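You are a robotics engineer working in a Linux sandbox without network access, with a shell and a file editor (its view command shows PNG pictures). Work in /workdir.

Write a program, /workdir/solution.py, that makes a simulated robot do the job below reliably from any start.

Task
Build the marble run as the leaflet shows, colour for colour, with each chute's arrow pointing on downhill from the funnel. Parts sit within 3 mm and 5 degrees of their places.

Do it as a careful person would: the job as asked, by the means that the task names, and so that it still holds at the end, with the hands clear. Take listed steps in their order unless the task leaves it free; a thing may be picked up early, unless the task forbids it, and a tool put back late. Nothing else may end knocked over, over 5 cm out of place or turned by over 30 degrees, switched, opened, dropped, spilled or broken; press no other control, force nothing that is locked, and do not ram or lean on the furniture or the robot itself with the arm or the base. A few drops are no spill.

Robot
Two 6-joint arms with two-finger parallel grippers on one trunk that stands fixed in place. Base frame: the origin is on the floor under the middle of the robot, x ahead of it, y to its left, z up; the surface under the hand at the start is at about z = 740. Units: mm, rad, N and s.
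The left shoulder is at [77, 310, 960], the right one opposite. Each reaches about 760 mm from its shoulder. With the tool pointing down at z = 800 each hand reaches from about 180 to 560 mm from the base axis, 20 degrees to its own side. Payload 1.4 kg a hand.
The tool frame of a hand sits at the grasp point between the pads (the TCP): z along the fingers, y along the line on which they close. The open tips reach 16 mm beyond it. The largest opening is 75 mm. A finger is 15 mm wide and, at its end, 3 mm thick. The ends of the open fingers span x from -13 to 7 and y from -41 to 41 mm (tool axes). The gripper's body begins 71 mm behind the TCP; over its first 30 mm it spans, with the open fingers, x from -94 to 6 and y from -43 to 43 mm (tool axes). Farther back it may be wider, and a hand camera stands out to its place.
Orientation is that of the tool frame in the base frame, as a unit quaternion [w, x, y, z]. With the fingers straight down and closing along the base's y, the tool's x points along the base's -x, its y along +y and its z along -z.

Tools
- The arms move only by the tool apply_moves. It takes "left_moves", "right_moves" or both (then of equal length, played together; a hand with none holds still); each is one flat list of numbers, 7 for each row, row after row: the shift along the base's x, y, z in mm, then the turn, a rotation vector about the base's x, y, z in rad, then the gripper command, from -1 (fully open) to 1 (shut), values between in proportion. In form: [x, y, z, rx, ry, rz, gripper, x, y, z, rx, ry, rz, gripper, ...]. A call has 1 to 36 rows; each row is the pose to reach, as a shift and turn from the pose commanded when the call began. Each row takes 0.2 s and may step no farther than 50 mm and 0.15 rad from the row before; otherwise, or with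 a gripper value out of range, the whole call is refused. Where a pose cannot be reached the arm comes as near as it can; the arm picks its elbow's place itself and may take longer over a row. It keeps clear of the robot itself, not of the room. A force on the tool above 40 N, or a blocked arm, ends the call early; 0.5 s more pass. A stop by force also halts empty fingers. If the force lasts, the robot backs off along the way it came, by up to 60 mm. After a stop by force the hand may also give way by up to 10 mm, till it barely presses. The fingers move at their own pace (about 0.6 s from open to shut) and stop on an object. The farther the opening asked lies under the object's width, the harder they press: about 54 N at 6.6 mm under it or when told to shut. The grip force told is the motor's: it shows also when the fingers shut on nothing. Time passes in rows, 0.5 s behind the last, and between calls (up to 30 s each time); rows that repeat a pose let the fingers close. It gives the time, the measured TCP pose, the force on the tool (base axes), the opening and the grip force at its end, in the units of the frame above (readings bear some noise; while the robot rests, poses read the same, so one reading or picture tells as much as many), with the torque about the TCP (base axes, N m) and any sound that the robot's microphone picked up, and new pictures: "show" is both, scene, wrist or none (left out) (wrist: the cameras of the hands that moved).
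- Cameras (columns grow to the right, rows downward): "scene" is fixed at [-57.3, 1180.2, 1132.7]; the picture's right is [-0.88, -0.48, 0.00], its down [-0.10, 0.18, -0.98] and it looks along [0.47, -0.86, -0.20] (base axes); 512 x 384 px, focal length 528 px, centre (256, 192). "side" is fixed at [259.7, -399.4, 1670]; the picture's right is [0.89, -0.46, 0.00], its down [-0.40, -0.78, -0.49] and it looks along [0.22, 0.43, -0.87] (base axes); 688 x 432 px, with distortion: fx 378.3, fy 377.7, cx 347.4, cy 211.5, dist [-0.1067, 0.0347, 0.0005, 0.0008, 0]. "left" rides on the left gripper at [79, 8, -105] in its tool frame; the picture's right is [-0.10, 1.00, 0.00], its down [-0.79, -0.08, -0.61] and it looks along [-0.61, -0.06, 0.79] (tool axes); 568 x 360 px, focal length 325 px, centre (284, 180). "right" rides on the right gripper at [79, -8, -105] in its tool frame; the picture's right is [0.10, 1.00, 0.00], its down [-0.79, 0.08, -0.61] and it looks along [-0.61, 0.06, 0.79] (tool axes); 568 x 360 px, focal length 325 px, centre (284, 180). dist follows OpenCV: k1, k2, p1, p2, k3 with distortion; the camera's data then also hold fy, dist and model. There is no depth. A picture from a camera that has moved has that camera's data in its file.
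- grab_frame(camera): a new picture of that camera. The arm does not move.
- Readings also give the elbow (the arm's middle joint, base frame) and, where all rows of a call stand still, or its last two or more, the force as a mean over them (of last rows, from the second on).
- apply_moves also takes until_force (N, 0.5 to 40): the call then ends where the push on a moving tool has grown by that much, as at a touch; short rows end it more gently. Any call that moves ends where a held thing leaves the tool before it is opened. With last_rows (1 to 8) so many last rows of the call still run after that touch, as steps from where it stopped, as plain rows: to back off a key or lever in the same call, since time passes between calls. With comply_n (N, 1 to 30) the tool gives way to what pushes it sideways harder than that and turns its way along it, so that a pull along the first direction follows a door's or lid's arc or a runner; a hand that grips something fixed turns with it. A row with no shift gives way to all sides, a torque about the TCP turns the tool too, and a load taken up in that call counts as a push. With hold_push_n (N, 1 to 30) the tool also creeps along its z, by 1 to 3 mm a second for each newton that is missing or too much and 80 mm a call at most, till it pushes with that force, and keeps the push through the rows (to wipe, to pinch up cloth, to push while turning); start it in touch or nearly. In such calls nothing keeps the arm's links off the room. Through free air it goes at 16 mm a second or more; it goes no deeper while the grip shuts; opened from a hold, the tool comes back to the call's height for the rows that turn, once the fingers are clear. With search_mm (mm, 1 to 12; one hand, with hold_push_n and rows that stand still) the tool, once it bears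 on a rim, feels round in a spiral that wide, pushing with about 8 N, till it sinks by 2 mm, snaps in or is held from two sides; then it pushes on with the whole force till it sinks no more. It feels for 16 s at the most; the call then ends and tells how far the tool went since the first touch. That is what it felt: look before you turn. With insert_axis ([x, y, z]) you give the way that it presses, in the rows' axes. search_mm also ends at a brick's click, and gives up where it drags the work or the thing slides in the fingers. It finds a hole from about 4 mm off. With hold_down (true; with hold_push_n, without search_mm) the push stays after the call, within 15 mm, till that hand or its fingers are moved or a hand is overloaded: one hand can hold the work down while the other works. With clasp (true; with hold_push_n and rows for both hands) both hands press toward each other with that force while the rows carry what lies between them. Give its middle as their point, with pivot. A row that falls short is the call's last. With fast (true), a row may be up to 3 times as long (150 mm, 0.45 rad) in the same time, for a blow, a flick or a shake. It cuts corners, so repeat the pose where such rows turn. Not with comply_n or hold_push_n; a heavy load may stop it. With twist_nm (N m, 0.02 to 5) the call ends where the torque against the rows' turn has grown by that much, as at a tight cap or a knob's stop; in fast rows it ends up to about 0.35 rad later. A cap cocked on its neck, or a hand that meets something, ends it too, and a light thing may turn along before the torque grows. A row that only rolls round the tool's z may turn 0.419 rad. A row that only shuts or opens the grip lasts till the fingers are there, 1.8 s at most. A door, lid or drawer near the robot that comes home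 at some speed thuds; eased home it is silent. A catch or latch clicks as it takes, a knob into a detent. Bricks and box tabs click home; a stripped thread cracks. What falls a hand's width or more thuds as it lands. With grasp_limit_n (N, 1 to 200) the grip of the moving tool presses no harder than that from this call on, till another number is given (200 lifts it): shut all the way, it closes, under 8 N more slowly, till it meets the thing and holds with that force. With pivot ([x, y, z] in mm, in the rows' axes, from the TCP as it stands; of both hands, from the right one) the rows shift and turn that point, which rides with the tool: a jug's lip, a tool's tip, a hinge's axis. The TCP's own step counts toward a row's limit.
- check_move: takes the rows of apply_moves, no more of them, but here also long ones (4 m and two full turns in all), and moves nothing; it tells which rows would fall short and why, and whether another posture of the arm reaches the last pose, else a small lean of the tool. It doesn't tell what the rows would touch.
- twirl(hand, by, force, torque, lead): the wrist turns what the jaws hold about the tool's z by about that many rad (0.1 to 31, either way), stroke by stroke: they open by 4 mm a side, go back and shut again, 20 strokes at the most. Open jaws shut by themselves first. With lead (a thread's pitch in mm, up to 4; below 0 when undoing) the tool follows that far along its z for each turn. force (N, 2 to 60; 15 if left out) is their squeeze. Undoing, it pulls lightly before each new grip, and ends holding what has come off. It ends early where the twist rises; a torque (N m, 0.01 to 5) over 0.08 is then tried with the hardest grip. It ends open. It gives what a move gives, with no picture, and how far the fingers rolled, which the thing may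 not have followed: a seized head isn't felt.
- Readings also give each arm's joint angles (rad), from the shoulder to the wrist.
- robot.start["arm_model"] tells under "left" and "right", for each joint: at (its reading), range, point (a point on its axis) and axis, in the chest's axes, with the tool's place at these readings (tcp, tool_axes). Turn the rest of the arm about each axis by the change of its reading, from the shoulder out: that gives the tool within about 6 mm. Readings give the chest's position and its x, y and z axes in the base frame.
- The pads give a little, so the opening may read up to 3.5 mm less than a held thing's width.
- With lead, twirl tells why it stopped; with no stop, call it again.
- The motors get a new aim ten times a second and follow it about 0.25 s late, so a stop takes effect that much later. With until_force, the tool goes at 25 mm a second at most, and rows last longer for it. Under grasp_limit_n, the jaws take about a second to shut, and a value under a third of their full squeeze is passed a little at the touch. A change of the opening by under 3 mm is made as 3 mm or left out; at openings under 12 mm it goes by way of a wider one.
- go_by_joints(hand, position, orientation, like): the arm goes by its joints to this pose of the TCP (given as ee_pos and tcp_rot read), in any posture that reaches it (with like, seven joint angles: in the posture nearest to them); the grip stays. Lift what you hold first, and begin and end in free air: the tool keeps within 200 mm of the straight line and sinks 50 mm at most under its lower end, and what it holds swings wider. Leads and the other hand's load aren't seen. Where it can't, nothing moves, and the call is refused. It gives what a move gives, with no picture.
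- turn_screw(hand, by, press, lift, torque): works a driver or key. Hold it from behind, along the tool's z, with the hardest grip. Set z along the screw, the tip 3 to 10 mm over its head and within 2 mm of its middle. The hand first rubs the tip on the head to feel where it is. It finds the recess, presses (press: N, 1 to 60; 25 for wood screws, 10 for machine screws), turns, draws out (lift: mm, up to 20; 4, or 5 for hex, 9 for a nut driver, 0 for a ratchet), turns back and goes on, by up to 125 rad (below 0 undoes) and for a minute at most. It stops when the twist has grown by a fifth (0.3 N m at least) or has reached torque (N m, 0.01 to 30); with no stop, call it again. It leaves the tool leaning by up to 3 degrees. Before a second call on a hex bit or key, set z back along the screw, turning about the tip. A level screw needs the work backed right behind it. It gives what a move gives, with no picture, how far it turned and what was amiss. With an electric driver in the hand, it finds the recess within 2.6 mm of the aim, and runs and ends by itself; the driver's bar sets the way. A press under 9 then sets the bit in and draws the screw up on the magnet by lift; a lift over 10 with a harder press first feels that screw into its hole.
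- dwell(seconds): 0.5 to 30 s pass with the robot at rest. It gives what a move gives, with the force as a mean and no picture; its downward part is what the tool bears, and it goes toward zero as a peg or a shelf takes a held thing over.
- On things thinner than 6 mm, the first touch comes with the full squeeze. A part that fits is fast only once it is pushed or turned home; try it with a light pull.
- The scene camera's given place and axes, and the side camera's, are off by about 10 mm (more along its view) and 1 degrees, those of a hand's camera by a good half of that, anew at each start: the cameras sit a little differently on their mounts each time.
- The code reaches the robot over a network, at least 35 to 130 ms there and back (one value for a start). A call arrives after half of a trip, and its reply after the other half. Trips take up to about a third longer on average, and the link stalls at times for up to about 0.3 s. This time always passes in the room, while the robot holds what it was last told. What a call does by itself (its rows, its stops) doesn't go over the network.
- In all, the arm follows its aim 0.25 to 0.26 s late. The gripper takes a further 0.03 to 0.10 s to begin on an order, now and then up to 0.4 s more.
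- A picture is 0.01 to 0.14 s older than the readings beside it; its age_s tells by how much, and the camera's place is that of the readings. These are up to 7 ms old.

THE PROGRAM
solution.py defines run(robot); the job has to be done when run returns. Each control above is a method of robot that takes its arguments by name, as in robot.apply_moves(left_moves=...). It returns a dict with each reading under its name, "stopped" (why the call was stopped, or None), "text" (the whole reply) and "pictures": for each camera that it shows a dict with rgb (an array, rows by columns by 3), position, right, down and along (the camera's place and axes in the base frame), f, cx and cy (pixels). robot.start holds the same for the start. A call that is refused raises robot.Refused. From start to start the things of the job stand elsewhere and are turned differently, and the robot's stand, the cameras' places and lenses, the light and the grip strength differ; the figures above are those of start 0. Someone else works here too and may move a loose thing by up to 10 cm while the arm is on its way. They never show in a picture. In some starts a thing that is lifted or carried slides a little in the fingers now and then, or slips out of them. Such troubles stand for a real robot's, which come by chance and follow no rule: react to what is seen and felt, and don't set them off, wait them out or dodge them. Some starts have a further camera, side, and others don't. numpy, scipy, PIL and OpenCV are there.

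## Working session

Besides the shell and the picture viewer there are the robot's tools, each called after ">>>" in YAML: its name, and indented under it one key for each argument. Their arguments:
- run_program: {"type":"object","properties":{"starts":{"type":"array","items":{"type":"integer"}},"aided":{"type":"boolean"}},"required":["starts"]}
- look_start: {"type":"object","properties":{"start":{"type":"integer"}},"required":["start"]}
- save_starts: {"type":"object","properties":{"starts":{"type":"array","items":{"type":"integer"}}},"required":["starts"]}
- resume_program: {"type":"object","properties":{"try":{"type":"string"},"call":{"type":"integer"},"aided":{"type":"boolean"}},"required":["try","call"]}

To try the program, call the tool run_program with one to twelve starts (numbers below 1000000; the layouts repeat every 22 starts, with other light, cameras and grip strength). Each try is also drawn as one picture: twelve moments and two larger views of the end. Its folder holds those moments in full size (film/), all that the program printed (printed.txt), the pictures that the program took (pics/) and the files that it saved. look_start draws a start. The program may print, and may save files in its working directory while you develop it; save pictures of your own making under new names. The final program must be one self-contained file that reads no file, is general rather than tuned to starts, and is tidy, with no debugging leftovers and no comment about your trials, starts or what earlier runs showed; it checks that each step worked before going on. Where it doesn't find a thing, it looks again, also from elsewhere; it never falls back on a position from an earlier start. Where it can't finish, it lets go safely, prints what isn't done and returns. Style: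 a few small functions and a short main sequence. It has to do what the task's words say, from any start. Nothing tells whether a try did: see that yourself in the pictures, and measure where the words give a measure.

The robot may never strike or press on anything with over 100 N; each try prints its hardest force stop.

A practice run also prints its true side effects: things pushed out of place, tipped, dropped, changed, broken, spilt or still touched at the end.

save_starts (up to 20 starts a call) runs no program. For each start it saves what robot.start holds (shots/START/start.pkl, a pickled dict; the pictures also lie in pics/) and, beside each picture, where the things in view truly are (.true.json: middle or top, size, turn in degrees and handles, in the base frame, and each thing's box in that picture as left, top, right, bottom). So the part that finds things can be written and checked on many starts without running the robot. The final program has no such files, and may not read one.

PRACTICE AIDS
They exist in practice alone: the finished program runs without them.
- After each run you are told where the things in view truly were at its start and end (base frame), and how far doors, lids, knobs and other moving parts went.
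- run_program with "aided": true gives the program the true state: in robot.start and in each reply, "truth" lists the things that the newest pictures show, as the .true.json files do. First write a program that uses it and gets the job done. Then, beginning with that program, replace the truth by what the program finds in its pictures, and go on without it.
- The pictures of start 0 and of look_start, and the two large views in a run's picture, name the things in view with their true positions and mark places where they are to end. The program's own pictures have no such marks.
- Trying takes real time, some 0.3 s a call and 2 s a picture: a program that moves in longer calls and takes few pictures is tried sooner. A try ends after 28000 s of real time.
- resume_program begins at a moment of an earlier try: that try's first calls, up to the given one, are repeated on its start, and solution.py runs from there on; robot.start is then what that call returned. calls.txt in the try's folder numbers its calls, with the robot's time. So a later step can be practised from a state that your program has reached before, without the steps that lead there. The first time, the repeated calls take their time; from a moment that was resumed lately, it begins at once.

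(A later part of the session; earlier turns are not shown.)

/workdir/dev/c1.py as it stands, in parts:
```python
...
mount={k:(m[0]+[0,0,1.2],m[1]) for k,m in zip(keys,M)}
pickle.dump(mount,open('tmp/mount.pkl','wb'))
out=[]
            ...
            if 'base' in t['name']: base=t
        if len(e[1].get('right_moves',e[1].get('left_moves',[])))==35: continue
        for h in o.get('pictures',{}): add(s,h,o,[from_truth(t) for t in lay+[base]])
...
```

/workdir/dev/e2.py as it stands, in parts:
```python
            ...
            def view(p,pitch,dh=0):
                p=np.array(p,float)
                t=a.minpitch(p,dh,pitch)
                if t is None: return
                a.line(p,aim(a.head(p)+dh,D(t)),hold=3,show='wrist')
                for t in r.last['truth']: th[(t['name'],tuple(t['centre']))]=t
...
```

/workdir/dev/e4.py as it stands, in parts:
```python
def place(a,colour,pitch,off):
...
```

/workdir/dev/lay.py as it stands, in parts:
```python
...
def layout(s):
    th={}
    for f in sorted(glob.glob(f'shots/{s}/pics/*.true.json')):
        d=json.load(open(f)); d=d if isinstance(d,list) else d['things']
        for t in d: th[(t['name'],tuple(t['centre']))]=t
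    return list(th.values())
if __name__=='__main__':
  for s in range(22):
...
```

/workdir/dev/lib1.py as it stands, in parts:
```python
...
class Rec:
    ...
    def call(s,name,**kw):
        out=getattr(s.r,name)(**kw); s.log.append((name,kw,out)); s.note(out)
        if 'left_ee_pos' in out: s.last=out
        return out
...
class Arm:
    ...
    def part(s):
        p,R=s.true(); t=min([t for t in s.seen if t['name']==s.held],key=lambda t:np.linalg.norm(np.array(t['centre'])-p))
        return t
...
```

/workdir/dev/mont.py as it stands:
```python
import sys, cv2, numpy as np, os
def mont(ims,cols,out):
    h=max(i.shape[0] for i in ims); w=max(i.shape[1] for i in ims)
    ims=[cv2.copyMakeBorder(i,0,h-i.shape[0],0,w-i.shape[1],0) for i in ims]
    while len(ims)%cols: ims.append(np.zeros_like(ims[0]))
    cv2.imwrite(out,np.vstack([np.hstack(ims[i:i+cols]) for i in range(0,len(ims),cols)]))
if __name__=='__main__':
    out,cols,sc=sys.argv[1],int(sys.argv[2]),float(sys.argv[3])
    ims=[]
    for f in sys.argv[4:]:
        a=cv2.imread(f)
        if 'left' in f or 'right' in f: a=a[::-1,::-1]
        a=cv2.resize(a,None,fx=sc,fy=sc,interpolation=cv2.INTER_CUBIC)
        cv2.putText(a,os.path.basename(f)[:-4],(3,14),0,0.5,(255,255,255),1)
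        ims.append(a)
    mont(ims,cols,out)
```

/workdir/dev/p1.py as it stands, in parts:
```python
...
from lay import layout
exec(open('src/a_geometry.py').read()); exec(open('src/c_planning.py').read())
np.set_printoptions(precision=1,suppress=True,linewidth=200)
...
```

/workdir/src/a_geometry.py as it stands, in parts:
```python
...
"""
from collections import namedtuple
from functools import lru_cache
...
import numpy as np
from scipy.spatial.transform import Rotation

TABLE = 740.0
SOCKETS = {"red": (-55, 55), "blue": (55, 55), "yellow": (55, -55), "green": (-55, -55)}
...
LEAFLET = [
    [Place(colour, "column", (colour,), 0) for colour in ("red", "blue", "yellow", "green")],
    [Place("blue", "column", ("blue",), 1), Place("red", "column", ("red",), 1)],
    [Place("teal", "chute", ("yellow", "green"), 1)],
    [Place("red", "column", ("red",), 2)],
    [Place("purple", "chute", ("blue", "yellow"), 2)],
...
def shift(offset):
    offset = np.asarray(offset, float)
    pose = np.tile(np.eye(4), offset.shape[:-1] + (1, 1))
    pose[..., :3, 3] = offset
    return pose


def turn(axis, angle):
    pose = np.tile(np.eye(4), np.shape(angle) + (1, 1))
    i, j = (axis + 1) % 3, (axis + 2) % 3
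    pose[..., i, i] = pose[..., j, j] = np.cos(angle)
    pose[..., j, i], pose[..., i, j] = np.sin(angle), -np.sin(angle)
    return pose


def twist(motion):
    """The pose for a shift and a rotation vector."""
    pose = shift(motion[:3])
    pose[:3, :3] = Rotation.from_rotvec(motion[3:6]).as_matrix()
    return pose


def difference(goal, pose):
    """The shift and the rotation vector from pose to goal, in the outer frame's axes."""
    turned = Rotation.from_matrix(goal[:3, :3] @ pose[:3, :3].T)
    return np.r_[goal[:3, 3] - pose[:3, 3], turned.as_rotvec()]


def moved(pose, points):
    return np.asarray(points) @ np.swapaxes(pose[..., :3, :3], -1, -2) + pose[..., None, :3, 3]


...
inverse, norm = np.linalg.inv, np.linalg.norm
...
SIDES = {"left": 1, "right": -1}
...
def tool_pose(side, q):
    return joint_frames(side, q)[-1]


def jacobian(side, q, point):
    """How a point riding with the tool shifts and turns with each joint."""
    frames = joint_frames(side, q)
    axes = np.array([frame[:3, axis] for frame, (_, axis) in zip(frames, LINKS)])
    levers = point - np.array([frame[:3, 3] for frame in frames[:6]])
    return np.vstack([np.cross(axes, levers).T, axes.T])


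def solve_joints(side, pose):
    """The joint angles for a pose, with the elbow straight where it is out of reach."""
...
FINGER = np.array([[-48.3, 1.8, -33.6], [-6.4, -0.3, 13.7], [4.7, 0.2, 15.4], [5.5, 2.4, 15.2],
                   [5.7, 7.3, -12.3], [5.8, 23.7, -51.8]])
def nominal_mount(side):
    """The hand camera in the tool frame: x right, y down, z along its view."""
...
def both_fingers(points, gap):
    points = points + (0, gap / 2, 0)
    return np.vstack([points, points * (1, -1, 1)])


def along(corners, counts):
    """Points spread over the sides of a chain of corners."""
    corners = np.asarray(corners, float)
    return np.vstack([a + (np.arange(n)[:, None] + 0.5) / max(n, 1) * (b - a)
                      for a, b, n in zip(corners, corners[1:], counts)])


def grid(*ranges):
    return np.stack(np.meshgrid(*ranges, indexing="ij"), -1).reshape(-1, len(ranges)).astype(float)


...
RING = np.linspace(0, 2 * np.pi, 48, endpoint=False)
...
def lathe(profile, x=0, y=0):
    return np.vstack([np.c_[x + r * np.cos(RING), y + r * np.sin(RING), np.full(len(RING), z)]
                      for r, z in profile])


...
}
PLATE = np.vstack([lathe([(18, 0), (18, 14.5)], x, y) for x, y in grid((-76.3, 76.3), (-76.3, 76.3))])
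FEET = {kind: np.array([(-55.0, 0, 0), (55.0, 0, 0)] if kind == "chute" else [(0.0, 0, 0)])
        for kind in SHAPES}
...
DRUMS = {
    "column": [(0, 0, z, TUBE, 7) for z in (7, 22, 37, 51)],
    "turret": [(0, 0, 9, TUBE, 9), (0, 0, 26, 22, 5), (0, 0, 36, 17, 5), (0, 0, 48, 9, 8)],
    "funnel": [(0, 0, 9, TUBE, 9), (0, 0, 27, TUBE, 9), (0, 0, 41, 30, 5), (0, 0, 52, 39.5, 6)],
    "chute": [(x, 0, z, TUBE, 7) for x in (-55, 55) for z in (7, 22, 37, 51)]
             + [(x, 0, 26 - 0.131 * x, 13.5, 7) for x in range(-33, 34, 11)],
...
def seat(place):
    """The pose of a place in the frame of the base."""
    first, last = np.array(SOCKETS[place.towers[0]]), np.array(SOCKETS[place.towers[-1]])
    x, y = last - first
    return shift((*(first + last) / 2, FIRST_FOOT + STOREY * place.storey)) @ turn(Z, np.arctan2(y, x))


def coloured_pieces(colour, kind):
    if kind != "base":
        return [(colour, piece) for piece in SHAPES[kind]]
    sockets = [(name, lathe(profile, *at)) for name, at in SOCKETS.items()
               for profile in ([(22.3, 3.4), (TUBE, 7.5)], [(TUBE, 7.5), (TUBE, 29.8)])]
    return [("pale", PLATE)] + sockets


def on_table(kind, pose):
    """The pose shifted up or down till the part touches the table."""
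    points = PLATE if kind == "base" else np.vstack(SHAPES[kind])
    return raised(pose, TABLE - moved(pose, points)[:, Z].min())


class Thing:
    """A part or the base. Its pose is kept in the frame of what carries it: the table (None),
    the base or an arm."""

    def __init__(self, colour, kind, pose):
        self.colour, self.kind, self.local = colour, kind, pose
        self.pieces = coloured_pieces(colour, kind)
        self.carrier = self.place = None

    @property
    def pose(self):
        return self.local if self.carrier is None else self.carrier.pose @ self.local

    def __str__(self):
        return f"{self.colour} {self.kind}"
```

View /workdir/tmp/a.png

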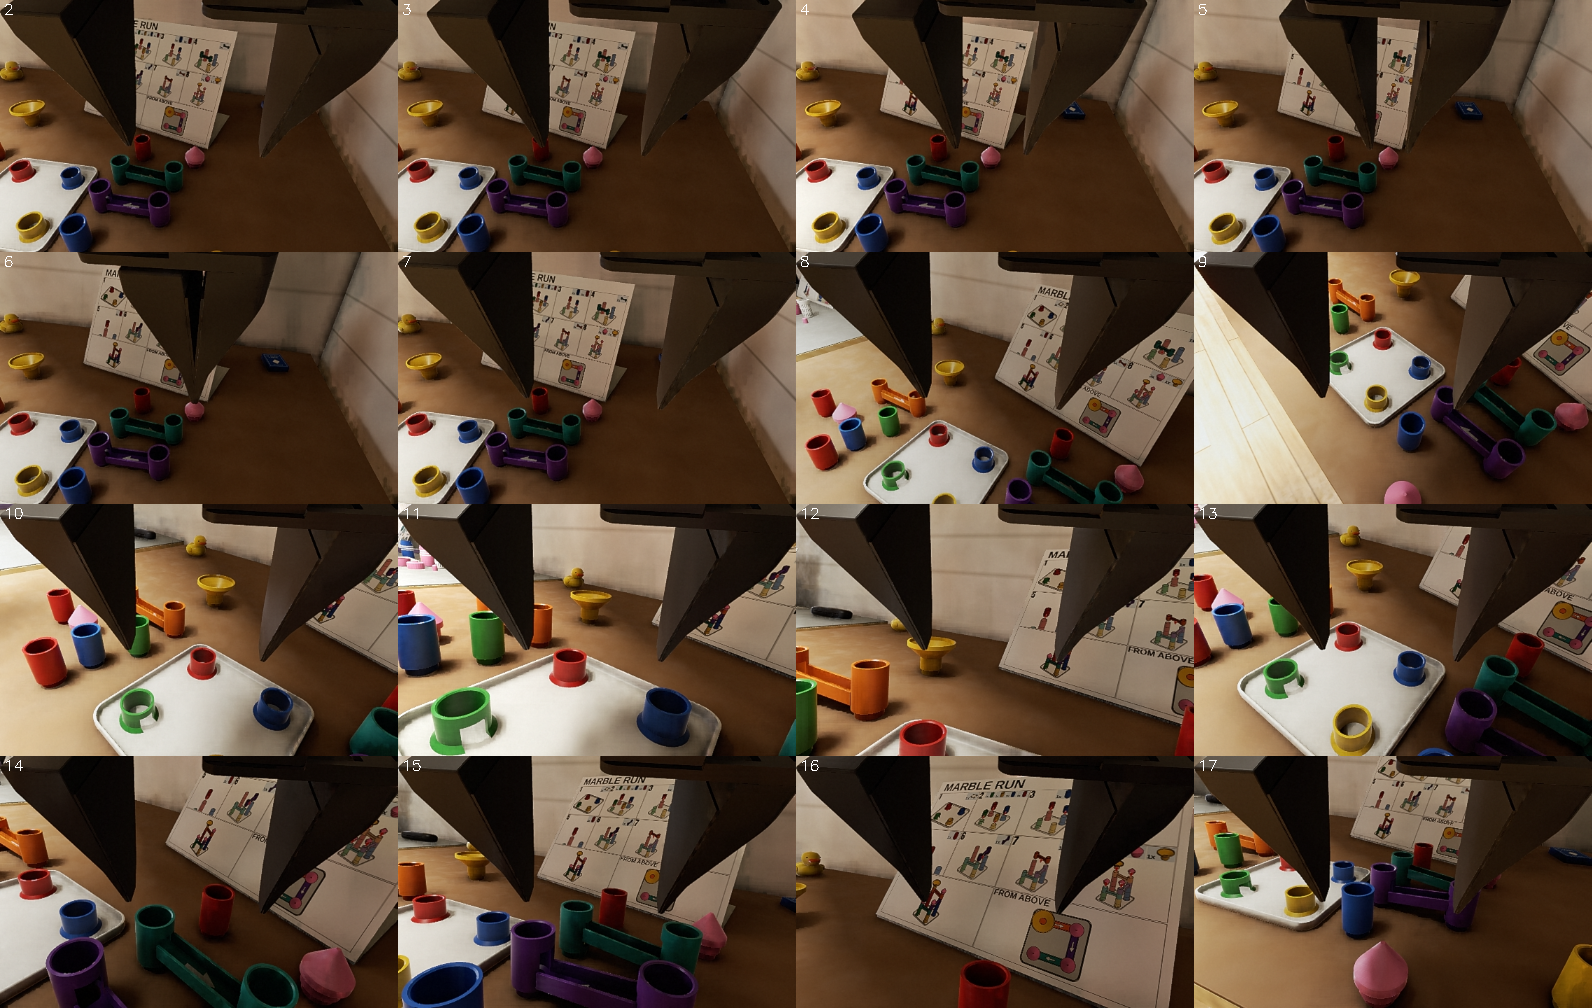

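```bash
cd /workdir; export OPENBLAS_NUM_THREADS=1; python - <<'E'
import pickle,numpy as np
print({(round(p['f'],1),p['cx'],p['cy'],p['rgb'].shape) for s in range(40) for h,p in pickle.load(open(f'shots/{s}/start.pkl','rb'))['pictures'].items() if h in('left','right')})
W=np.load('tmp/W_f3.npy'); print(W.shape); print((W.T-W.T[-1]).round(2).tolist())
L=pickle.load(open('runs/010_start0/log.pkl','rb'))
print([ (e[0],list(e[2].keys())) for e in L if e[0]=='grab_frame'][0]); print(L[3][2]['pictures']['left'].keys() if 'left' in L[3][2]['pictures'] else L[3][2]['pictures'].keys())
E
cat dev/c4.py | head -60
```

```text
{(324.8, 284.0, 180.0, (360, 568, 3))}
(7, 10)
[[25.08, -37.76, 9.26, 31.54, -21.32, 10.75, -28.89], [18.53, -20.36, -9.03, 29.67, 15.77, -6.29, -47.75], [-5.33, 16.04, -20.27, -13.4, 45.5, -4.41, -30.97], [-37.37, 49.3, -7.36, -28.84, -13.06, 32.6, 13.93], [-53.06, 31.06, 23.53, -28.59, -0.77, 16.67, 12.82], [-37.23, -15.06, 56.85, -32.28, -21.16, 32.22, 20.39], [-10.61, -40.22, 50.52, -13.49, -33.71, 43.94, 6.36], [25.06, -37.48, 17.72, -2.23, -54.37, 62.19, -1.43], [-17.86, 15.1, 4.07, -24.92, -23.38, 44.12, 13.75], [0.0, 0.0, 0.0, 0.0, 0.0, 0.0, 0.0]]
('grab_frame', ['stopped', 'text', 'taken', 'truth', 'pictures'])
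dict_keys(['position', 'right', 'down', 'along', 'f', 'cx', 'cy', 'age_s', 'rgb'])
import sys; sys.path.insert(0,'dev')
import numpy as np,pickle,cv2
from mont import mont
np.set_printoptions(precision=1,suppress=True,linewidth=200)
W=np.load('tmp/W_f3.npy'); print(W.T)
data=pickle.load(open('tmp/labelled.pkl','rb'))
cols=np.array([(0,0,255),(0,128,255),(0,255,255),(0,200,0),(200,200,0),(255,0,0),(200,0,160),(200,150,255),(200,200,200),(30,45,60)])
ims=[]
pics=[data[i]['cam']['rgb'] for i in (3,80,100,130,150,205,230,245)]
L=pickle.load(open('runs/007_start0/log.pkl','rb')); pics.append([e[2]['pictures']['left']['rgb'] for e in L[1:] if e[2].get('pictures')][7])
L=pickle.load(open('runs/010_start0/log.pkl','rb')); pics.append(L[-1][2]['pictures']['left']['rgb'])
for a in pics:
    X=cv2.GaussianBlur(a.astype(np.float32)/255,(0,0),.7); z=np.log(X+.05)@W[:3]+X@W[3:6]+W[6]; p=np.exp(z-z.max(2,keepdims=True)); p/=p.sum(2,keepdims=True)
    ims+=[a[::-1,::-1,::-1],(p@cols).astype(np.uint8)[::-1,::-1]]
mont([cv2.resize(i,None,fx=.8,fy=.8,interpolation=cv2.INTER_AREA) for i in ims],4,'tmp/m.png')
```

```bash
cd /workdir; cat > src/b_vision.py <<'E'
# ---------------------------------------------------------------- pictures

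# A linear classifier of pixels on log(rgb + 0.05), rgb and 1.
COLOURS = {
    "red": (25.08, -37.76, 9.26, 31.54, -21.32, 10.75, -28.89),
    "orange": (18.53, -20.36, -9.03, 29.67, 15.77, -6.29, -47.75),
    "yellow": (-5.33, 16.04, -20.27, -13.4, 45.5, -4.41, -30.97),
    "green": (-37.37, 49.3, -7.36, -28.84, -13.06, 32.6, 13.93),
    "teal": (-53.06, 31.06, 23.53, -28.59, -0.77, 16.67, 12.82),
    "blue": (-37.23, -15.06, 56.85, -32.28, -21.16, 32.22, 20.39),
    "purple": (-10.61, -40.22, 50.52, -13.49, -33.71, 43.94, 6.36),
    "pink": (25.06, -37.48, 17.72, -2.23, -54.37, 62.19, -1.43),
    "pale": (-17.86, 15.1, 4.07, -24.92, -23.38, 44.12, 13.75),
    "table": (0, 0, 0, 0, 0, 0, 0),
}
SHADE = {name: i for i, name in enumerate(COLOURS)}
FOCAL, CENTRE, SIZE = 324.8, np.array([283.5, 179.5]), np.array([568, 360])

# A piece of a thing as drawn, points on its visible outline, and how well it shows in a picture.
Patch = namedtuple("Patch", "distance thing shade pixels points")
Outline = namedtuple("Outline", "points pixels normals shades")
Match = namedtuple("Match", "area fill bare edges support")


def to_pixels(points):
    return CENTRE + FOCAL * points[..., :2] / np.maximum(points[..., 2:], 1)


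def sample(image, pixels, outside=None):
    border = cv2.BORDER_REPLICATE if outside is None else cv2.BORDER_CONSTANT
    return cv2.remap(image, pixels.astype(np.float32), None, cv2.INTER_LINEAR,
                     borderMode=border, borderValue=outside or 0)


def across(image, pixels, normals, steps):
    return sample(image, pixels[:, None] + steps[:, None] * normals[:, None])


def classify(rgb):
    """For each colour, a map of how likely the pixels are to have it."""
    soft = cv2.GaussianBlur(rgb, (0, 0), 0.7).reshape(-1, 3).T
    scores = np.float32(list(COLOURS.values())) @ np.vstack([np.log(soft + 0.05), soft, soft[:1] * 0 + 1])
    odds = np.exp(scores - scores.max(0))
    return (odds / odds.sum(0)).reshape(-1, *rgb.shape[:2])


def finger_edges(mount, gap):
    """Points on the fingers' outlines, and their normals in the picture."""
    counts = (24, 3, 2, 10, 18) if gap > 20 else (0, 0, 2, 10, 18)
    points = along(FINGER, counts)
    ahead = points + 0.01 * np.repeat(np.diff(FINGER, axis=0), counts, 0)
    points, ahead = both_fingers(points, gap), both_fingers(ahead, gap)
    tangents = to_pixels(moved(inverse(mount), ahead)) - to_pixels(moved(inverse(mount), points))
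    return points, tangents[:, ::-1] * (1, -1) / norm(tangents, axis=1)[:, None]


def contrast(slopes, pixels, normals):
    return norm(sum(sample(slopes[i], pixels) * normals[..., i, None] for i in (X, Y)), axis=-1)


def find_mount(side, shots):
    """Where the hand camera really sits, from the fingers in pictures at several openings."""
    nominal, slopes = nominal_mount(side), []
    for gap, rgb in shots:
        soft = cv2.GaussianBlur(np.sqrt(rgb.astype(np.float32) / 255), (0, 0), 1.0)
        slopes.append((gap, (cv2.Sobel(soft, -1, 1, 0) / 8, cv2.Sobel(soft, -1, 0, 1) / 8)))

    def best_shift(depth):
        shifts, score = grid(np.arange(-14, 14.1, 0.7), np.arange(-14, 14.1, 0.7), (depth,)), 0
        for gap, slope in slopes:
            points, normals = finger_edges(nominal, gap)
            edge = contrast(slope, to_pixels(moved(inverse(nominal), points) - shifts[:, None]), normals)
            score = score + (edge / (edge + 0.02)).mean(1)
        return score.max(), tuple(shifts[score.argmax()])

    def misfit(change):
        errors = [((to_pixels(moved(inverse(nominal @ twist(change)), points)) - pixels) * normals).sum(1)
                  * weights for points, pixels, normals, weights in found]
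        errors = 2 * np.concatenate(errors)
        return np.r_[np.sign(errors) * np.sqrt(np.log1p(errors ** 2)) / 2, change / np.repeat((6, 0.01), 3)]

    change = np.r_[max(best_shift(depth) for depth in range(-20, 21, 2))[1], 0, 0, 0]
    for reach in (4, 2.5, 2.5):
        mount, steps, found = nominal @ twist(change), np.arange(-reach, reach + 0.1, 0.25), []
        for gap, slope in slopes:
            points, normals = finger_edges(mount, gap)
            pixels = to_pixels(moved(inverse(mount), points))
            edge = contrast(slope, pixels[:, None] + steps[:, None] * normals[:, None], normals[:, None])
            peak = edge.max(1)
            ridge = np.maximum(edge - 0.7 * peak[:, None], 1e-9)
            offsets = ridge @ steps / ridge.sum(1)
            found.append((points, pixels + offsets[:, None] * normals, normals, peak / (peak + 0.02)))
        change = least_squares(misfit, change, x_scale=np.repeat((1, 0.005), 3), max_nfev=15).x
    return nominal @ twist(change)


def finger_mask(mount, gap):
    mask = np.zeros(SIZE[::-1], np.uint8)
    fingers = both_fingers(np.vstack([FINGER, [(5.8, 23.7, -64), (-70, 2, -64)]]), gap)
    rail = np.array([(9, -70, -62), (9, 70, -62), (-60, 70, -66), (-60, -70, -66.0)])
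    for corners in np.split(fingers, 2) + [rail]:
        cv2.fillPoly(mask, [np.rint(to_pixels(moved(inverse(mount), corners))).astype(np.int32)], 1)
    return cv2.dilate(mask, np.ones((7, 7), np.uint8)) > 0


class View:
    """A picture of a hand camera, and the comparison of things with it."""

    def __init__(self, arm, rgb):
        self.arm, rgb = arm, rgb.astype(np.float32) / 255
        self.light, self.shades = rgb ** 2.2, classify(rgb)
        self.hidden = finger_mask(arm.mount, arm.gap)
        self.patches = self.labels = None

    @property
    def camera(self):
        return self.arm.pose @ self.arm.mount

    def draw(self, things):
        """Paints the things' pieces from back to front; labels tells the piece at each pixel."""
        to_camera, self.patches = inverse(self.camera), []
        for thing in things:
            pose = thing.pose
            for colour, piece in thing.visible_pieces():
                points = moved(pose, piece)
                seen = moved(to_camera, points)
                pixels, points = to_pixels(seen)[seen[:, Z] > 12], points[seen[:, Z] > 12]
                if len(pixels) > 4 and (pixels.max(0) > 0).all() and (pixels.min(0) < SIZE).all():
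                    hull = cv2.convexHull(pixels.astype(np.float32), returnPoints=False)[:, 0]
                    distance = np.inf if colour == "pale" else norm(seen.mean(0))
                    self.patches.append(Patch(distance, thing, SHADE[colour], pixels[hull], points[hull]))
        self.patches.sort(key=lambda patch: -patch.distance)
        self.labels = np.full(SIZE[::-1], -1, np.int16)
        for label, patch in enumerate(self.patches):
            cv2.fillConvexPoly(self.labels, np.rint(patch.pixels * 16).astype(np.int32), label, shift=4)
        self.painted = np.array([patch.shade for patch in self.patches] + [-1])

    def owned(self, things):
        return np.array([patch.thing in things for patch in self.patches] + [False])

    def outline(self, thing):
        """Where the drawn thing borders on something farther back of another colour."""
        rows = [np.zeros((0, 6))]
        for label in np.flatnonzero(self.owned([thing])):
            patch = self.patches[label]
            sides = np.roll(patch.pixels, -1, 0) - patch.pixels
            lengths = np.maximum(norm(sides, axis=1), 1e-6)
            ends = np.cumsum(lengths)
            steps = np.arange(0, ends[-1], max(8 if patch.shade == SHADE["pale"] else 3, ends[-1] / 500))
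            i = np.searchsorted(ends, steps, "right")
            back = ((ends[i] - steps) / lengths[i])[:, None]
            points = patch.points[i] * back + np.roll(patch.points, -1, 0)[i] * (1 - back)
            rows.append(np.c_[points, sides[i, ::-1] * (1, -1) / lengths[i, None], np.full(len(i), label)])
        rows = np.vstack(rows)
        pixels = to_pixels(moved(inverse(self.camera), rows[:, :3]))
        inside = ((pixels > 5) & (pixels < SIZE - 6)).all(1)
        pixels, normals, label = pixels[inside], rows[inside, 3:5], rows[inside, 5].astype(int)
        inner, edge, outer = (tuple(np.rint(pixels + step * normals).astype(int).T[::-1]) for step in (-1.5, 0, 2.5))
        inner, outer, shades = self.labels[inner], self.labels[outer], self.painted[label]
        keep = (self.owned([thing])[inner] & (self.painted[inner] == shades) & (outer < label)
                & (self.painted[outer] != shades) & ~self.hidden[edge])
        return Outline(rows[inside, :3][keep], pixels[keep], normals[keep], shades[keep])

    def edges(self, outline, reach):
        """How far outside each outline point its colour really ends, and whether it does."""
        if not len(outline.pixels):
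            return np.zeros(0), np.zeros(0, bool)
        steps, width = np.arange(-reach - 3, reach + 3.1, 0.5), 6
        shade = np.zeros((len(outline.pixels), len(steps) + 1), np.float32)
        for index in np.unique(outline.shades):
            own = outline.shades == index
            shade[own, 1:] = across(self.shades[index], outline.pixels[own], outline.normals[own], steps)
        sums, i = np.cumsum(shade, 1), np.arange(width, len(steps) - width)
        drops = (sums[:, i] - sums[:, i - width] - sums[:, i + width + 1] + sums[:, i + 1]) / width
        best = np.argmax(drops * (1 - 0.3 * (steps[i] / reach) ** 2), 1)
        rough, fine = steps[i][best], np.arange(-2.5, 2.6, 0.25)
        light = across(self.light, outline.pixels + rough[:, None] * outline.normals, outline.normals, fine)
        light = light - light[:, -2:].mean(1, keepdims=True)
        step = light[:, :2].mean(1, keepdims=True)
        share = np.clip((light * step).sum(2) / ((step * step).sum(2) + 1e-8), 0, 1)
        offsets = rough - 2.5 + 0.25 * (share.sum(1) - share[:, [0, -1]].mean(1))
        return offsets, drops[np.arange(len(best)), best] > 0.4

    def sensitivity(self, outline):
        """How far each outline point moves outward in the picture with a twist of its thing."""
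        camera = self.camera
        seen = moved(inverse(camera), outline.points)
        slope = np.c_[outline.normals, -(outline.normals * seen[:, :2]).sum(1) / seen[:, Z]]
        slope = (slope * FOCAL / seen[:, 2:]) @ camera[:3, :3].T
        return np.c_[slope, np.cross(outline.points, slope)]

    def best_shift(self, things, radius):
        """The shift in pixels that brings the drawn things best onto their colours."""
        coloured = self.owned(things) & (self.painted != SHADE["pale"])
        pixels = np.argwhere(coloured[self.labels] & ~self.hidden)
        pixels = pixels[::len(pixels) // 500 + 1]
        shades = self.painted[self.labels[tuple(pixels.T)]]
        shifts = grid(*[np.arange(-radius, radius + 1, 3)] * 2)
        scores = -0.1 * (len(pixels) + 1) * (norm(shifts, axis=1) / radius) ** 2
        for index in np.unique(shades):
            image = np.where(self.hidden, np.float32(0.5), self.shades[index])
            scores += sample(image, pixels[shades == index, ::-1] + shifts[:, None], 0.5).sum(1)
        return shifts[scores.argmax()]

    def match(self, thing):
        """How much of the drawn thing is visible, has its colour, is bare and has its edges."""
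        rows, columns = np.nonzero(self.owned([thing])[self.labels] & ~self.hidden)
        own = self.shades[self.painted[self.labels[rows, columns]], rows, columns]
        bare = self.shades[SHADE["table"], rows, columns]
        if thing.kind != "base":
            bare = bare + self.shades[SHADE["pale"], rows, columns]
        offsets, found = self.edges(self.outline(thing), 3)
        area, edges = len(rows), len(found)
        return Match(area, own.sum() / max(area, 1), bare.sum() / max(area, 1), edges,
                     (found & (abs(offsets) < 1.6)).sum() / max(edges, 1))

    def unexplained(self, colour):
        """A map with 1 where the colour shows but isn't drawn, 0 where it may be covered, else -1."""
        painted = self.painted[self.labels]
        drawn = cv2.dilate(np.uint8(painted == SHADE[colour]), np.ones((7, 7), np.uint8)) > 0
        free = np.uint8((self.shades[SHADE[colour]] > 0.5) & ~drawn & ~self.hidden)
        free = cv2.morphologyEx(free, cv2.MORPH_OPEN, np.ones((3, 3), np.uint8)) > 0
        covered = self.hidden | drawn | ((painted >= 0) & (painted != SHADE["pale"]))
        return np.select([free, covered], [1, 0], -1).astype(np.float32)

    def votes(self, image, poses, points):
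        """The mean of a map over the points, for each pose."""
        seen = moved((inverse(self.camera) @ poses).astype(np.float32), np.float32(points))
        return np.concatenate([sample(image, to_pixels(some), 0.0).mean(1)
                               for some in np.array_split(seen, len(seen) // 30000 + 1)])

    def on_level(self, pixel, height):
        """Where the line of sight through a pixel meets a level plane, if it does."""
        camera = self.camera
        ray = camera[:3, :3] @ np.r_[(pixel - CENTRE) / FOCAL, 1]
        return camera[:3, 3] + ray * (height - camera[Z, 3]) / ray[Z] if ray[Z] < -0.08 else None


# ---------------------------------------------------------------- the world

STOCK = Counter(place[:2] for step in LEAFLET for place in step)
ROUGH_TO_FINE = (14, 9, 5, 3, 2)

# The attitudes in which each kind can lie on the table when it isn't upright.
FALLEN = {
    "column": [turn(Y, np.pi / 2), turn(Y, np.pi)],
    "turret": [turn(Y, 1.24), turn(Y, np.pi / 2), turn(Y, 2.23)],
    "funnel": [turn(Y, 1.1), turn(Y, np.pi)],
    "chute": [turn(X, np.pi / 2), turn(X, -np.pi / 2), turn(X, np.pi)],
}


def spread(level, height, tilt, yaw):
    """The covariance of a thing's pose, in its own axes."""
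    return np.diag(np.square([level, level, height, tilt, tilt, yaw]))


RESTING, SEATED = spread(20, 0.4, 0.004, 0.3), spread(0.6, 0.3, 0.004, 0.005)
GRIPPED, ANYHOW = spread(2.5, 2, 0.035, 0.035), spread(15, 15, 0.3, 0.3)


def carriers(member):
    return [] if member is None else [member] + carriers(member.carrier)


def fit(view, scene, subjects, members, prior, reaches, shifts=None):
    """Moves the members (arms and things) so that the subjects' outlines meet their edges in the
    picture: an iterated Kalman update. Returns the members' new covariance."""
    for reach in reaches:
        view.draw(scene)
        motions, terms = [member.motion() for member in members], []
        for thing in subjects:
            outline, chain = view.outline(thing), carriers(thing)
            if shifts:
                offsets = outline.normals @ shifts[thing]
                found = np.ones(len(offsets), bool)
            else:
                offsets, found = view.edges(outline, reach)
            if found.sum() > 4:
                link = np.hstack([motion * ((member in chain) - (member is view.arm))
                                  for member, motion in zip(members, motions)])
                terms.append((link, view.sensitivity(outline)[found], offsets[found]))
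        change = np.concatenate([member.change for member in members])
        step, noise = 0 * change, reach / 4
        for _ in range(3):
            information, pull = 0 * prior, 0 * change
            for link, rows, offsets in terms:
                weights = 1 / (3 * (noise ** 2 + (offsets - rows @ (link @ step)) ** 2))
                weighted = weights[:, None] * rows
                swelling = np.outer(weights, weighted.sum(0)) / (weights.sum() + 1 / 0.35 ** 2)
                information += link.T @ ((weighted - swelling).T @ rows) @ link
                pull += link.T @ ((weighted - swelling).T @ offsets)
            posterior = np.linalg.solve(np.eye(len(step)) + prior @ information, prior)
            step = posterior @ (pull + information @ change) - change
        for member, share in zip(members, np.split(step, np.cumsum([len(m.change) for m in members]))):
            member.correct(share)
            member.change = member.change + share
    return (posterior + posterior.T) / 2


def judged(match):
    return match.area > 150 and match.edges > 12


def shows(match, support=0.5):
    return judged(match) and match.fill > 0.6 and match.support > support


class World:
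    """All that is known: the arms' errors and the things' poses, with their joint covariance."""

    def __init__(self, arms):
        self.arms, self.things, self.base, self.pictures = arms, [], None, 0
        self.covariance = block_diag(*[np.diag(np.square(ARM_ERROR)) for _ in arms])

    def span(self, member):
        members = self.arms + self.things
        start = sum(len(other.change) for other in members[:members.index(member)])
        return slice(start, start + len(member.change))

    def loosen(self, member, covariance):
        self.covariance[self.span(member), self.span(member)] += covariance

    def put(self, thing, pose, covariance, carrier=None):
        """Starts the estimate of a thing afresh."""
        if thing not in self.things:
            self.things.append(thing)
            self.covariance = np.pad(self.covariance, (0, 6))
        thing.carrier, thing.change = carrier, np.zeros(6)
        thing.local = pose if carrier is None else inverse(carrier.pose) @ pose
        self.covariance[self.span(thing)] = self.covariance[:, self.span(thing)] = 0
        self.loosen(thing, covariance)

    def forget(self, thing):
        for axis in (0, 1):
            self.covariance = np.delete(self.covariance, self.span(thing), axis)
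        self.things.remove(thing)

    def parts(self, colour, kind):
        return [thing for thing in self.things if (thing.colour, thing.kind) == (colour, kind)]

    def loose(self):
        return [thing for thing in self.things if thing.carrier is None and thing is not self.base]

    def seated(self, place):
        return next((thing for thing in self.things if thing.place == place), None)

    def update(self, view):
        """Brings all estimates in line with a new picture."""
        self.pictures += 1
        self.age(view.arm)
        posterior = self.track(view, 24 if view.arm.located else 72)
        if self.find_base(view):
            posterior = self.track(view, 12)
        if self.base is not None and view.arm.located and self.recheck(view) | self.discover(view):
            posterior = self.fit_all(view, ROUGH_TO_FINE[2:])
        self.covariance = posterior
        self.check_arrows(view)

    def age(self, arm):
        """Allows for what may have changed since the last picture."""
        self.loosen(arm, arm.drift())
        for member in self.arms + self.things:
            member.change = 0 * member.change
        for thing in self.things:
            if thing.place is not None:
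                self.put(thing, self.base.pose @ seat(thing.place), SEATED, self.base)
            elif thing.carrier is None:
                self.loosen(thing, spread(0.4, 0, 0, 0.004))
            else:
                self.loosen(thing, spread(0.3, 0.3, 0.004, 0.004))

    def fit_all(self, view, reaches, shifts=None):
        return fit(view, self.things, self.things, self.arms + self.things, self.covariance, reaches, shifts)

    def track(self, view, radius):
        view.draw(self.things)
        standing = [thing for thing in self.things if thing.carrier is not view.arm]
        offset = view.best_shift(standing, radius)
        self.fit_all(view, (8,), {thing: offset * (thing in standing) for thing in self.things})
        return self.fit_all(view, ((20,) if radius > 30 else ()) + ROUGH_TO_FINE)

    def refit(self, view, thing, pose, covariance):
        """Fits one thing alone, from a guess. Returns its pose and match, and leaves it as it was."""
        before = thing.local, thing.change
        thing.local = pose if thing.carrier is None else inverse(thing.carrier.pose) @ pose
        thing.change = np.zeros(6)
        scene = self.things + [thing] * (thing not in self.things)
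        fit(view, scene, [thing], [thing], covariance, ROUGH_TO_FINE)
        view.draw(scene)
        result = thing.pose, view.match(thing)
        thing.local, thing.change = before
        return result

    def find_base(self, view):
        """Searches the whole table for the base, unless it is where it was thought to be."""
        if self.base is not None:
            view.draw(self.things)
            match = view.match(self.base)
            view.arm.located |= shows(match)
            if shows(match, 0.35) or (view.arm.located and (match.area < 4000 or match.edges < 40)):
                return False
        base, arm = self.base or Thing("white", "base", np.eye(4)), view.arm
        poses = (shift(grid(np.arange(400, 800, 12), np.arange(-300, 300, 12), (TABLE,)))[:, None]
                 @ turn(Z, np.radians(np.arange(0, 360, 10)))).reshape(-1, 4, 4)
        maps = np.where(view.hidden, 0, 2 * view.shades - 1).astype(np.float32)
        marks = [(SHADE[name], lathe([(11, 20)], *at)[::12]) for name, at in SOCKETS.items()]
        marks.append((SHADE["pale"], grid((-80, 0, 80), (-80, 0, 80), (6,))))
        options = []
        for lean in (0,) if arm.located else (-0.1, -0.05, 0, 0.05, 0.1):
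            arm.error[3] += lean
            votes = sum(view.votes(maps[shade], poses, points) for shade, points in marks)
            arm.error[3] -= lean
            options.append((votes.max(), lean, votes.argmax()))
        votes, lean, best = max(options)
        if votes < 2:
            return False
        arm.error[3] += lean
        arm.change[3] += lean
        self.base, arm.located = base, True
        self.put(base, poses[best], RESTING)
        return True

    def recheck(self, view):
        """Follows the parts that aren't where they were thought to be, or gives them up."""
        view.draw(self.things)
        changed = False
        for thing, match in [(thing, view.match(thing)) for thing in self.things]:
            if shows(match):
                thing.seen = self.pictures
            elif judged(match) and thing is not self.base:
                changed |= self.follow(view, thing, match)
        return changed

    def follow(self, view, thing, match):
        upright = thing.carrier is None and thing.pose[Z, Z] > 0.99
        for covariance in [RESTING] * int(upright) + [ANYHOW]:
            pose, better = self.refit(view, thing, thing.pose, covariance)
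            if shows(better, max(0.6, match.support + 0.2)) and better.edges > 0.6 * match.edges:
                if thing.place is not None and not in_place(inverse(self.base.pose) @ pose, thing):
                    thing.place = thing.carrier = None
                self.put(thing, pose, covariance, thing.carrier)
                thing.seen = self.pictures
                return True
        if match.bare > 0.45 and match.fill < 0.4 and thing.carrier not in self.arms:
            self.forget(thing)
            return True
        return False

    def discover(self, view):
        """Looks for parts in the patches of colour that no known thing accounts for."""
        changed = False
        view.draw(self.things)
        for colour in sorted({colour for colour, _ in STOCK}):
            image = view.unexplained(colour)
            _, blobs, stats, middles = cv2.connectedComponentsWithStats(np.uint8(image > 0))
            for blob in 1 + np.argsort(-stats[1:, cv2.CC_STAT_AREA])[:5]:
                spot, area = view.on_level(middles[blob], TABLE + 28), (image[blobs == blob] > 0).sum()
                if spot is None or norm(spot[:2]) > 900:
                    continue
                if area * (norm(spot - view.camera[:3, 3]) / FOCAL) ** 2 > 600 and area > 120:
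                    changed |= self.identify(view, colour, image, spot)
                    view.draw(self.things)
                    image = view.unexplained(colour)
        return changed

    def identify(self, view, colour, image, spot):
        kinds = [kind for shade, kind in STOCK if shade == colour]
        missing = [kind for kind in kinds if len(self.parts(colour, kind)) < STOCK[colour, kind]]
        for choices, covariance in (([(kind, np.eye(4)) for kind in kinds], RESTING),
                                    ([(kind, pose) for kind in missing for pose in FALLEN[kind]], ANYHOW / 9)):
            found = []
            for kind, attitude in choices:
                thing = Thing(colour, kind, np.eye(4))
                for guess in guesses(view, kind, attitude, image, spot):
                    pose, match = self.refit(view, thing, guess, covariance)
                    if shows(match, 0.6 if kind in missing else 0.75) and match.edges > 20:
                        found.append((match.support ** 2 * match.fill * match.edges ** 0.5, thing, pose))
            if found:
                _, thing, pose = max(found, key=lambda entry: entry[0])
                return self.admit(thing, pose, covariance, thing.kind in missing)
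        return False

    def admit(self, thing, pose, covariance, missing):
        """Takes in a new part, in place of the one longest unseen if its stock is complete."""
        if not missing:
            stale = [other for other in self.parts(thing.colour, thing.kind)
                     if other in self.loose() and other.seen < self.pictures]
            if not stale:
                return False
            self.forget(min(stale, key=lambda other: other.seen))
        self.put(thing, pose, covariance)
        thing.seen = self.pictures
        return True

    def check_arrows(self, view):
        """Gathers evidence on which way the troughs of the loose chutes slope."""
        chutes = [thing for thing in self.loose() if thing.kind == "chute" and thing.pose[Z, Z] > 0.9]
        for sign in (1, -1):
            view.draw(self.things)
            for chute in chutes:
                match = view.match(chute)
                chute.arrow += sign * match.support * match.edges
            for chute in chutes:
                chute.local = chute.local @ turn(Z, np.pi)
        for chute in chutes:
            if chute.arrow < 0:
                chute.arrow = -chute.arrow
                self.put(chute, chute.pose @ turn(Z, np.pi), RESTING)


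def guesses(view, kind, attitude, image, spot):
    """The likeliest poses near a spot for a part in this attitude, either way round."""
    symmetric = kind != "chute" and abs(attitude[Z, Z]) > 0.99
    yaws = np.radians(np.arange(0, 1 if symmetric else 360, 10))
    centred = on_table(kind, attitude @ shift((0, 0, -29)))
    offsets = np.arange(-60, 61, 4 if symmetric else 6)
    poses = shift(grid(offsets + spot[X], offsets + spot[Y], (0,)))[:, None] @ turn(Z, yaws) @ centred
    inner = np.vstack([lathe([(0.8 * r, z)], x, y)[::8] for x, y, z, r, _ in DRUMS[kind]])
    votes = view.votes(image, poses.reshape(-1, 4, 4), inner).reshape(poses.shape[:2])
    best, yaw = np.unravel_index(votes.argmax(), votes.shape)
    if votes.max() < 0.45:
        return []
    return [poses[best, yaw]] + ([] if symmetric else [poses[best, (yaw + 18) % 36]])


def in_place(pose, part, place=None, slack=2.5):
    """Whether a part at this pose in the frame of the base sits in its place."""
    goal, feet = seat(place or part.place), FEET[part.kind]
    return norm(moved(pose, feet) - moved(goal, feet), axis=1).max() < slack and pose[Z, Z] > np.cos(0.07)


E
python - <<'E'
import re
s=open('/workdir/src/a_geometry.py').read()
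s=s.replace('from collections import namedtuple','from collections import Counter, namedtuple').replace('from scipy.spatial.transform import Rotation','from scipy.linalg import block_diag\nfrom scipy.optimize import least_squares\nfrom scipy.spatial.transform import Rotation')
s=s.replace('''PLATE = np.vstack([lathe([(18, 0), (18, 14.5)], x, y) for x, y in grid((-76.3, 76.3), (-76.3, 76.3))])
''','''PLATE = moved(turn(Z, np.arange(4) * np.pi / 2), np.vstack(
    [lathe([(18, 0), (18, 14.5)], 76.3, 76.3)[np.tile(RING < 1.6, 2)],
     grid((94.3,), np.linspace(-70, 70, 15), (0, 14.5))])).reshape(-1, 3)
''')
i=s.index('class Thing:')
s=s[:i]+'''class Thing:
    """A part or the base. Its pose is kept in the frame of what carries it: the table (None),
    the base or an arm."""

    def __init__(self, colour, kind, pose):
        self.colour, self.kind, self.local = colour, kind, pose
        self.pieces = coloured_pieces(colour, kind)
        self.carrier = self.place = None
        self.plugged = False
        self.change, self.seen, self.arrow = np.zeros(6), 0, 0.0

    @property
    def pose(self):
        return self.local if self.carrier is None else self.carrier.pose @ self.local

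    def visible_pieces(self):
        hidden = self.plugged or self.place is not None
        return [(colour, piece) for colour, piece in self.pieces if not hidden or piece[:, Z].min() > 0]

    def motion(self):
        """The twist about the origin that each element of a correction gives the thing."""
        axes, position = self.pose[:3, :3], self.pose[:3, 3]
        return np.block([[axes, np.cross(position, axes.T).T], [np.zeros((3, 3)), axes]])

    def correct(self, change):
        self.local = self.local @ twist(change)

    def __str__(self):
        return f"{self.colour} {self.kind}"


'''
open('/workdir/src/a_geometry.py','w').write(s)
E
cat > src/d_arm.py <<'E'
# ---------------------------------------------------------------- moving an arm

# How far the joints (rad) and the hand (mm) may lie from where they are read.
ARM_ERROR = np.array([0.025, 0.03, 0.03, 0.05, 0.04, 0.04, 4, 4, 4])


class Arm:
    """One arm: its readings, the estimate of their error, and its motions."""

    carrier = None

    def __init__(self, robot, side):
        self.robot, self.side = robot, side
        self.mount, self.located = nominal_mount(side), False
        self.error, self.change = np.zeros(9), np.zeros(9)
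        self.read(robot.start)
        self.last_look = self.reading

    def read(self, reply):
        """Takes the joint readings, refined by the finer reading of the tool's position."""
        s, angles = SIDES[self.side], np.delete(reply[f"{self.side}_joint angles"], 2)
        q = (angles - np.pi / 2 * np.array([0, 0, 1, 1, 1, 0])) * (-s, 1, 1, 1, s, s)
        position = tool_pose(self.side, q)[:3, 3]
        rows = jacobian(self.side, q, position)[:3]
        missing = reply[f"{self.side}_ee_pos"] - position
        self.reading = q + rows.T @ np.linalg.solve(rows @ rows.T + 1e4 * np.eye(3), missing)
        self.gap = reply[f"{self.side}_finger_gap"]
        self.correct(0)

    def correct(self, change):
        self.error = self.error + change
        self.q = self.reading + self.error[:6]
        self.pose = self.pose_at(self.q)

    def pose_at(self, q):
        return shift(self.error[6:]) @ tool_pose(self.side, q)

    def joints_for(self, pose):
        return solve_joints(self.side, shift(-self.error[6:]) @ pose)

    def leeway(self, q):
        return np.minimum(leeway(q), leeway(q - self.error[:6]))

    def motion(self):
        """The twist about the origin that each element of a correction gives the hand."""
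        return np.c_[jacobian(self.side, self.q, -self.error[6:]), np.eye(6, 3)]

    def drift(self):
        """The covariance by which the error may have changed since the last picture."""
        travel, self.last_look = abs(self.reading - self.last_look), self.reading
        joints = 0.0015 + 0.012 * travel + 0.008 * norm(travel)
        return np.diag(np.r_[joints, np.full(3, 0.2 + 1.5 * norm(travel))] ** 2)


E
python - <<'E'
s=open('/workdir/src/b_vision.py').read()
s=s.replace('''            arm.error[3] += lean
            votes = sum(view.votes(maps[shade], poses, points) for shade, points in marks)
            arm.error[3] -= lean
''','''            arm.correct(lean * wrist)
            votes = sum(view.votes(maps[shade], poses, points) for shade, points in marks)
            arm.correct(-lean * wrist)
''').replace('''        options = []
        for lean''','''        options, wrist = [], np.eye(9)[3]
        for lean''').replace('''        arm.error[3] += lean
        arm.change[3] += lean
''','''        arm.correct(lean * wrist)
        arm.change = arm.change + lean * wrist
''')
open('/workdir/src/b_vision.py','w').write(s)
E
cat > dev/v1.py <<'E'
import sys,time,pickle,glob; sys.path.insert(0,'dev')
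from lay import layout
from mont import mont
for f in ('a_geometry','b_vision','c_planning','d_arm'): exec(open(f'src/{f}.py').read())
np.set_printoptions(precision=1,suppress=True,linewidth=200)
def overlay(view,things,sc=1):
    view.draw(things); im=cv2.resize((255*view.light[:,:,::-1]**(1/2.2)).astype(np.uint8),None,fx=sc,fy=sc,interpolation=cv2.INTER_CUBIC)
    for t in things:
        o=view.outline(t); d,f=view.edges(o,3)
        for p,ok in zip(o.pixels,f&(abs(d)<1.6)): im[int((p[1]+.5)*sc),int((p[0]+.5)*sc)]=(255,255,0) if ok else (0,0,255)
    return np.ascontiguousarray(im[::-1,::-1])
def compare(w,truth):
    T=[t for t in truth if t['name'].split()[-1] in DRUMS]; A=[];B=[];Y_=[]
    for t in w.things:
        c=[u for u in T if u['name']==str(t) or (t.kind=='base' and 'base' in u['name'])]
        u=min(c,key=lambda u:norm(u['centre'][:2]-t.pose[:2,3])); A.append(t.pose[:2,3]); B.append(u['centre'][:2]); Y_.append((np.degrees(np.arctan2(t.pose[1,0],t.pose[0,0]))-u['yaw']+180)%360-180 if t.kind in('base','chute') else 0)
    if not A: return 'none'
    A=np.array(A)@[1,1j]; B=np.array(B)@[1,1j]; r=((A-A.mean()).conj()*(B-B.mean())).sum(); r=r/abs(r) if abs(r)>0 else 1; e=abs((A-A.mean())*r+B.mean()-B)
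    return 'n=%d gauge %.1f mm %.1f deg err med %.1f max %.1f (%s) yaw %.0f'%(len(A),abs(A.mean()-B.mean()),np.degrees(np.angle(r)),np.median(e),e.max(),w.things[e.argmax()],np.abs(Y_).max())
class Fake:
    def __init__(s,st): s.start=st
if __name__=='__main__':
  for run in sys.argv[1:]:
    L=pickle.load(open(run+'/log.pkl','rb')); s=int(run.split('start')[1]); st=L[0][2]; r=Fake(st); arms={h:Arm(r,h) for h in SIDES}; w=World(list(arms.values())); ims=[]
    mt=pickle.load(open('tmp/mount.pkl','rb'))
    for h,a in arms.items(): a.mount=shift(mt[s,h][0]); a.mount[:3,:3]=mt[s,h][1]
    truth=layout(s); n=0
    for i,e in enumerate(L[1:]):
        o=e[2]
        for t in o.get('truth',[]):
            if 'base' in t['name']: truth=[u for u in truth if 'base' not in u['name']]+[t]
        if 'left_ee_pos' in o:
            for a in arms.values(): a.read(o)
        if len(e[1].get('right_moves',e[1].get('left_moves',[])))==35: continue
        for h,p in o.get('pictures',{}).items():
            a=arms[h]; t0=time.time(); p0=a.pose.copy(); v=View(a,p['rgb']); w.update(v); dt=time.time()-t0
            d=difference(a.pose,p0); v.draw(w.things); M=[(t,v.match(t)) for t in w.things]; bad=['%s %d %.2f %.2f'%(t,m.area,m.fill,m.support) for t,m in M if judged(m) and m.support<.7]
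            print(i+1,h[0],'%.1fs'%dt,'corr %.1fmm %.1fdeg'%(norm(d[:3]),np.degrees(norm(d[3:]))),compare(w,truth),bad)
            im=overlay(v,w.things); cv2.putText(im,str(i+1),(3,14),0,.5,(255,255,255)); ims.append(im)
    pickle.dump(ims,open('tmp/ims.pkl','wb')); mont(ims[:9],3,'tmp/a.png')
E
export OPENBLAS_NUM_THREADS=1; python dev/v1.py runs/006_start20
```

```text
2 r 1.0s corr 5.3mm 1.2deg n=7 gauge 17.6 mm 2.7 deg err med 1.1 max 2.3 (yellow funnel) yaw 3 []
8 r 0.4s corr 8.4mm 1.0deg n=13 gauge 19.5 mm 1.5 deg err med 1.1 max 2.8 (orange chute) yaw 2 []
9 r 0.3s corr 2.1mm 0.3deg n=14 gauge 17.5 mm 1.2 deg err med 0.9 max 2.6 (orange chute) yaw 1 []
10 r 0.2s corr 1.9mm 0.7deg n=14 gauge 14.3 mm 0.9 deg err med 0.8 max 2.6 (orange chute) yaw 1 []
11 r 0.2s corr 3.6mm 0.4deg n=14 gauge 14.0 mm 0.9 deg err med 0.8 max 2.4 (orange chute) yaw 1 []Traceback (most recent call last):
  File "/workdir/dev/v1.py", line 36, in <module>
    a=arms[h]; t0=time.time(); p0=a.pose.copy(); v=View(a,p['rgb']); w.update(v); dt=time.time()-t0
                                                                     ~~~~~~~~^^^
  File "<string>", line 352, in update
  File "<string>", line 381, in track
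  File "<string>", line 374, in fit_all
  File "<string>", line 273, in fit
  File "<string>", line 151, in outline
IndexError: index 49 is out of bounds for axis 0 with size 49
```

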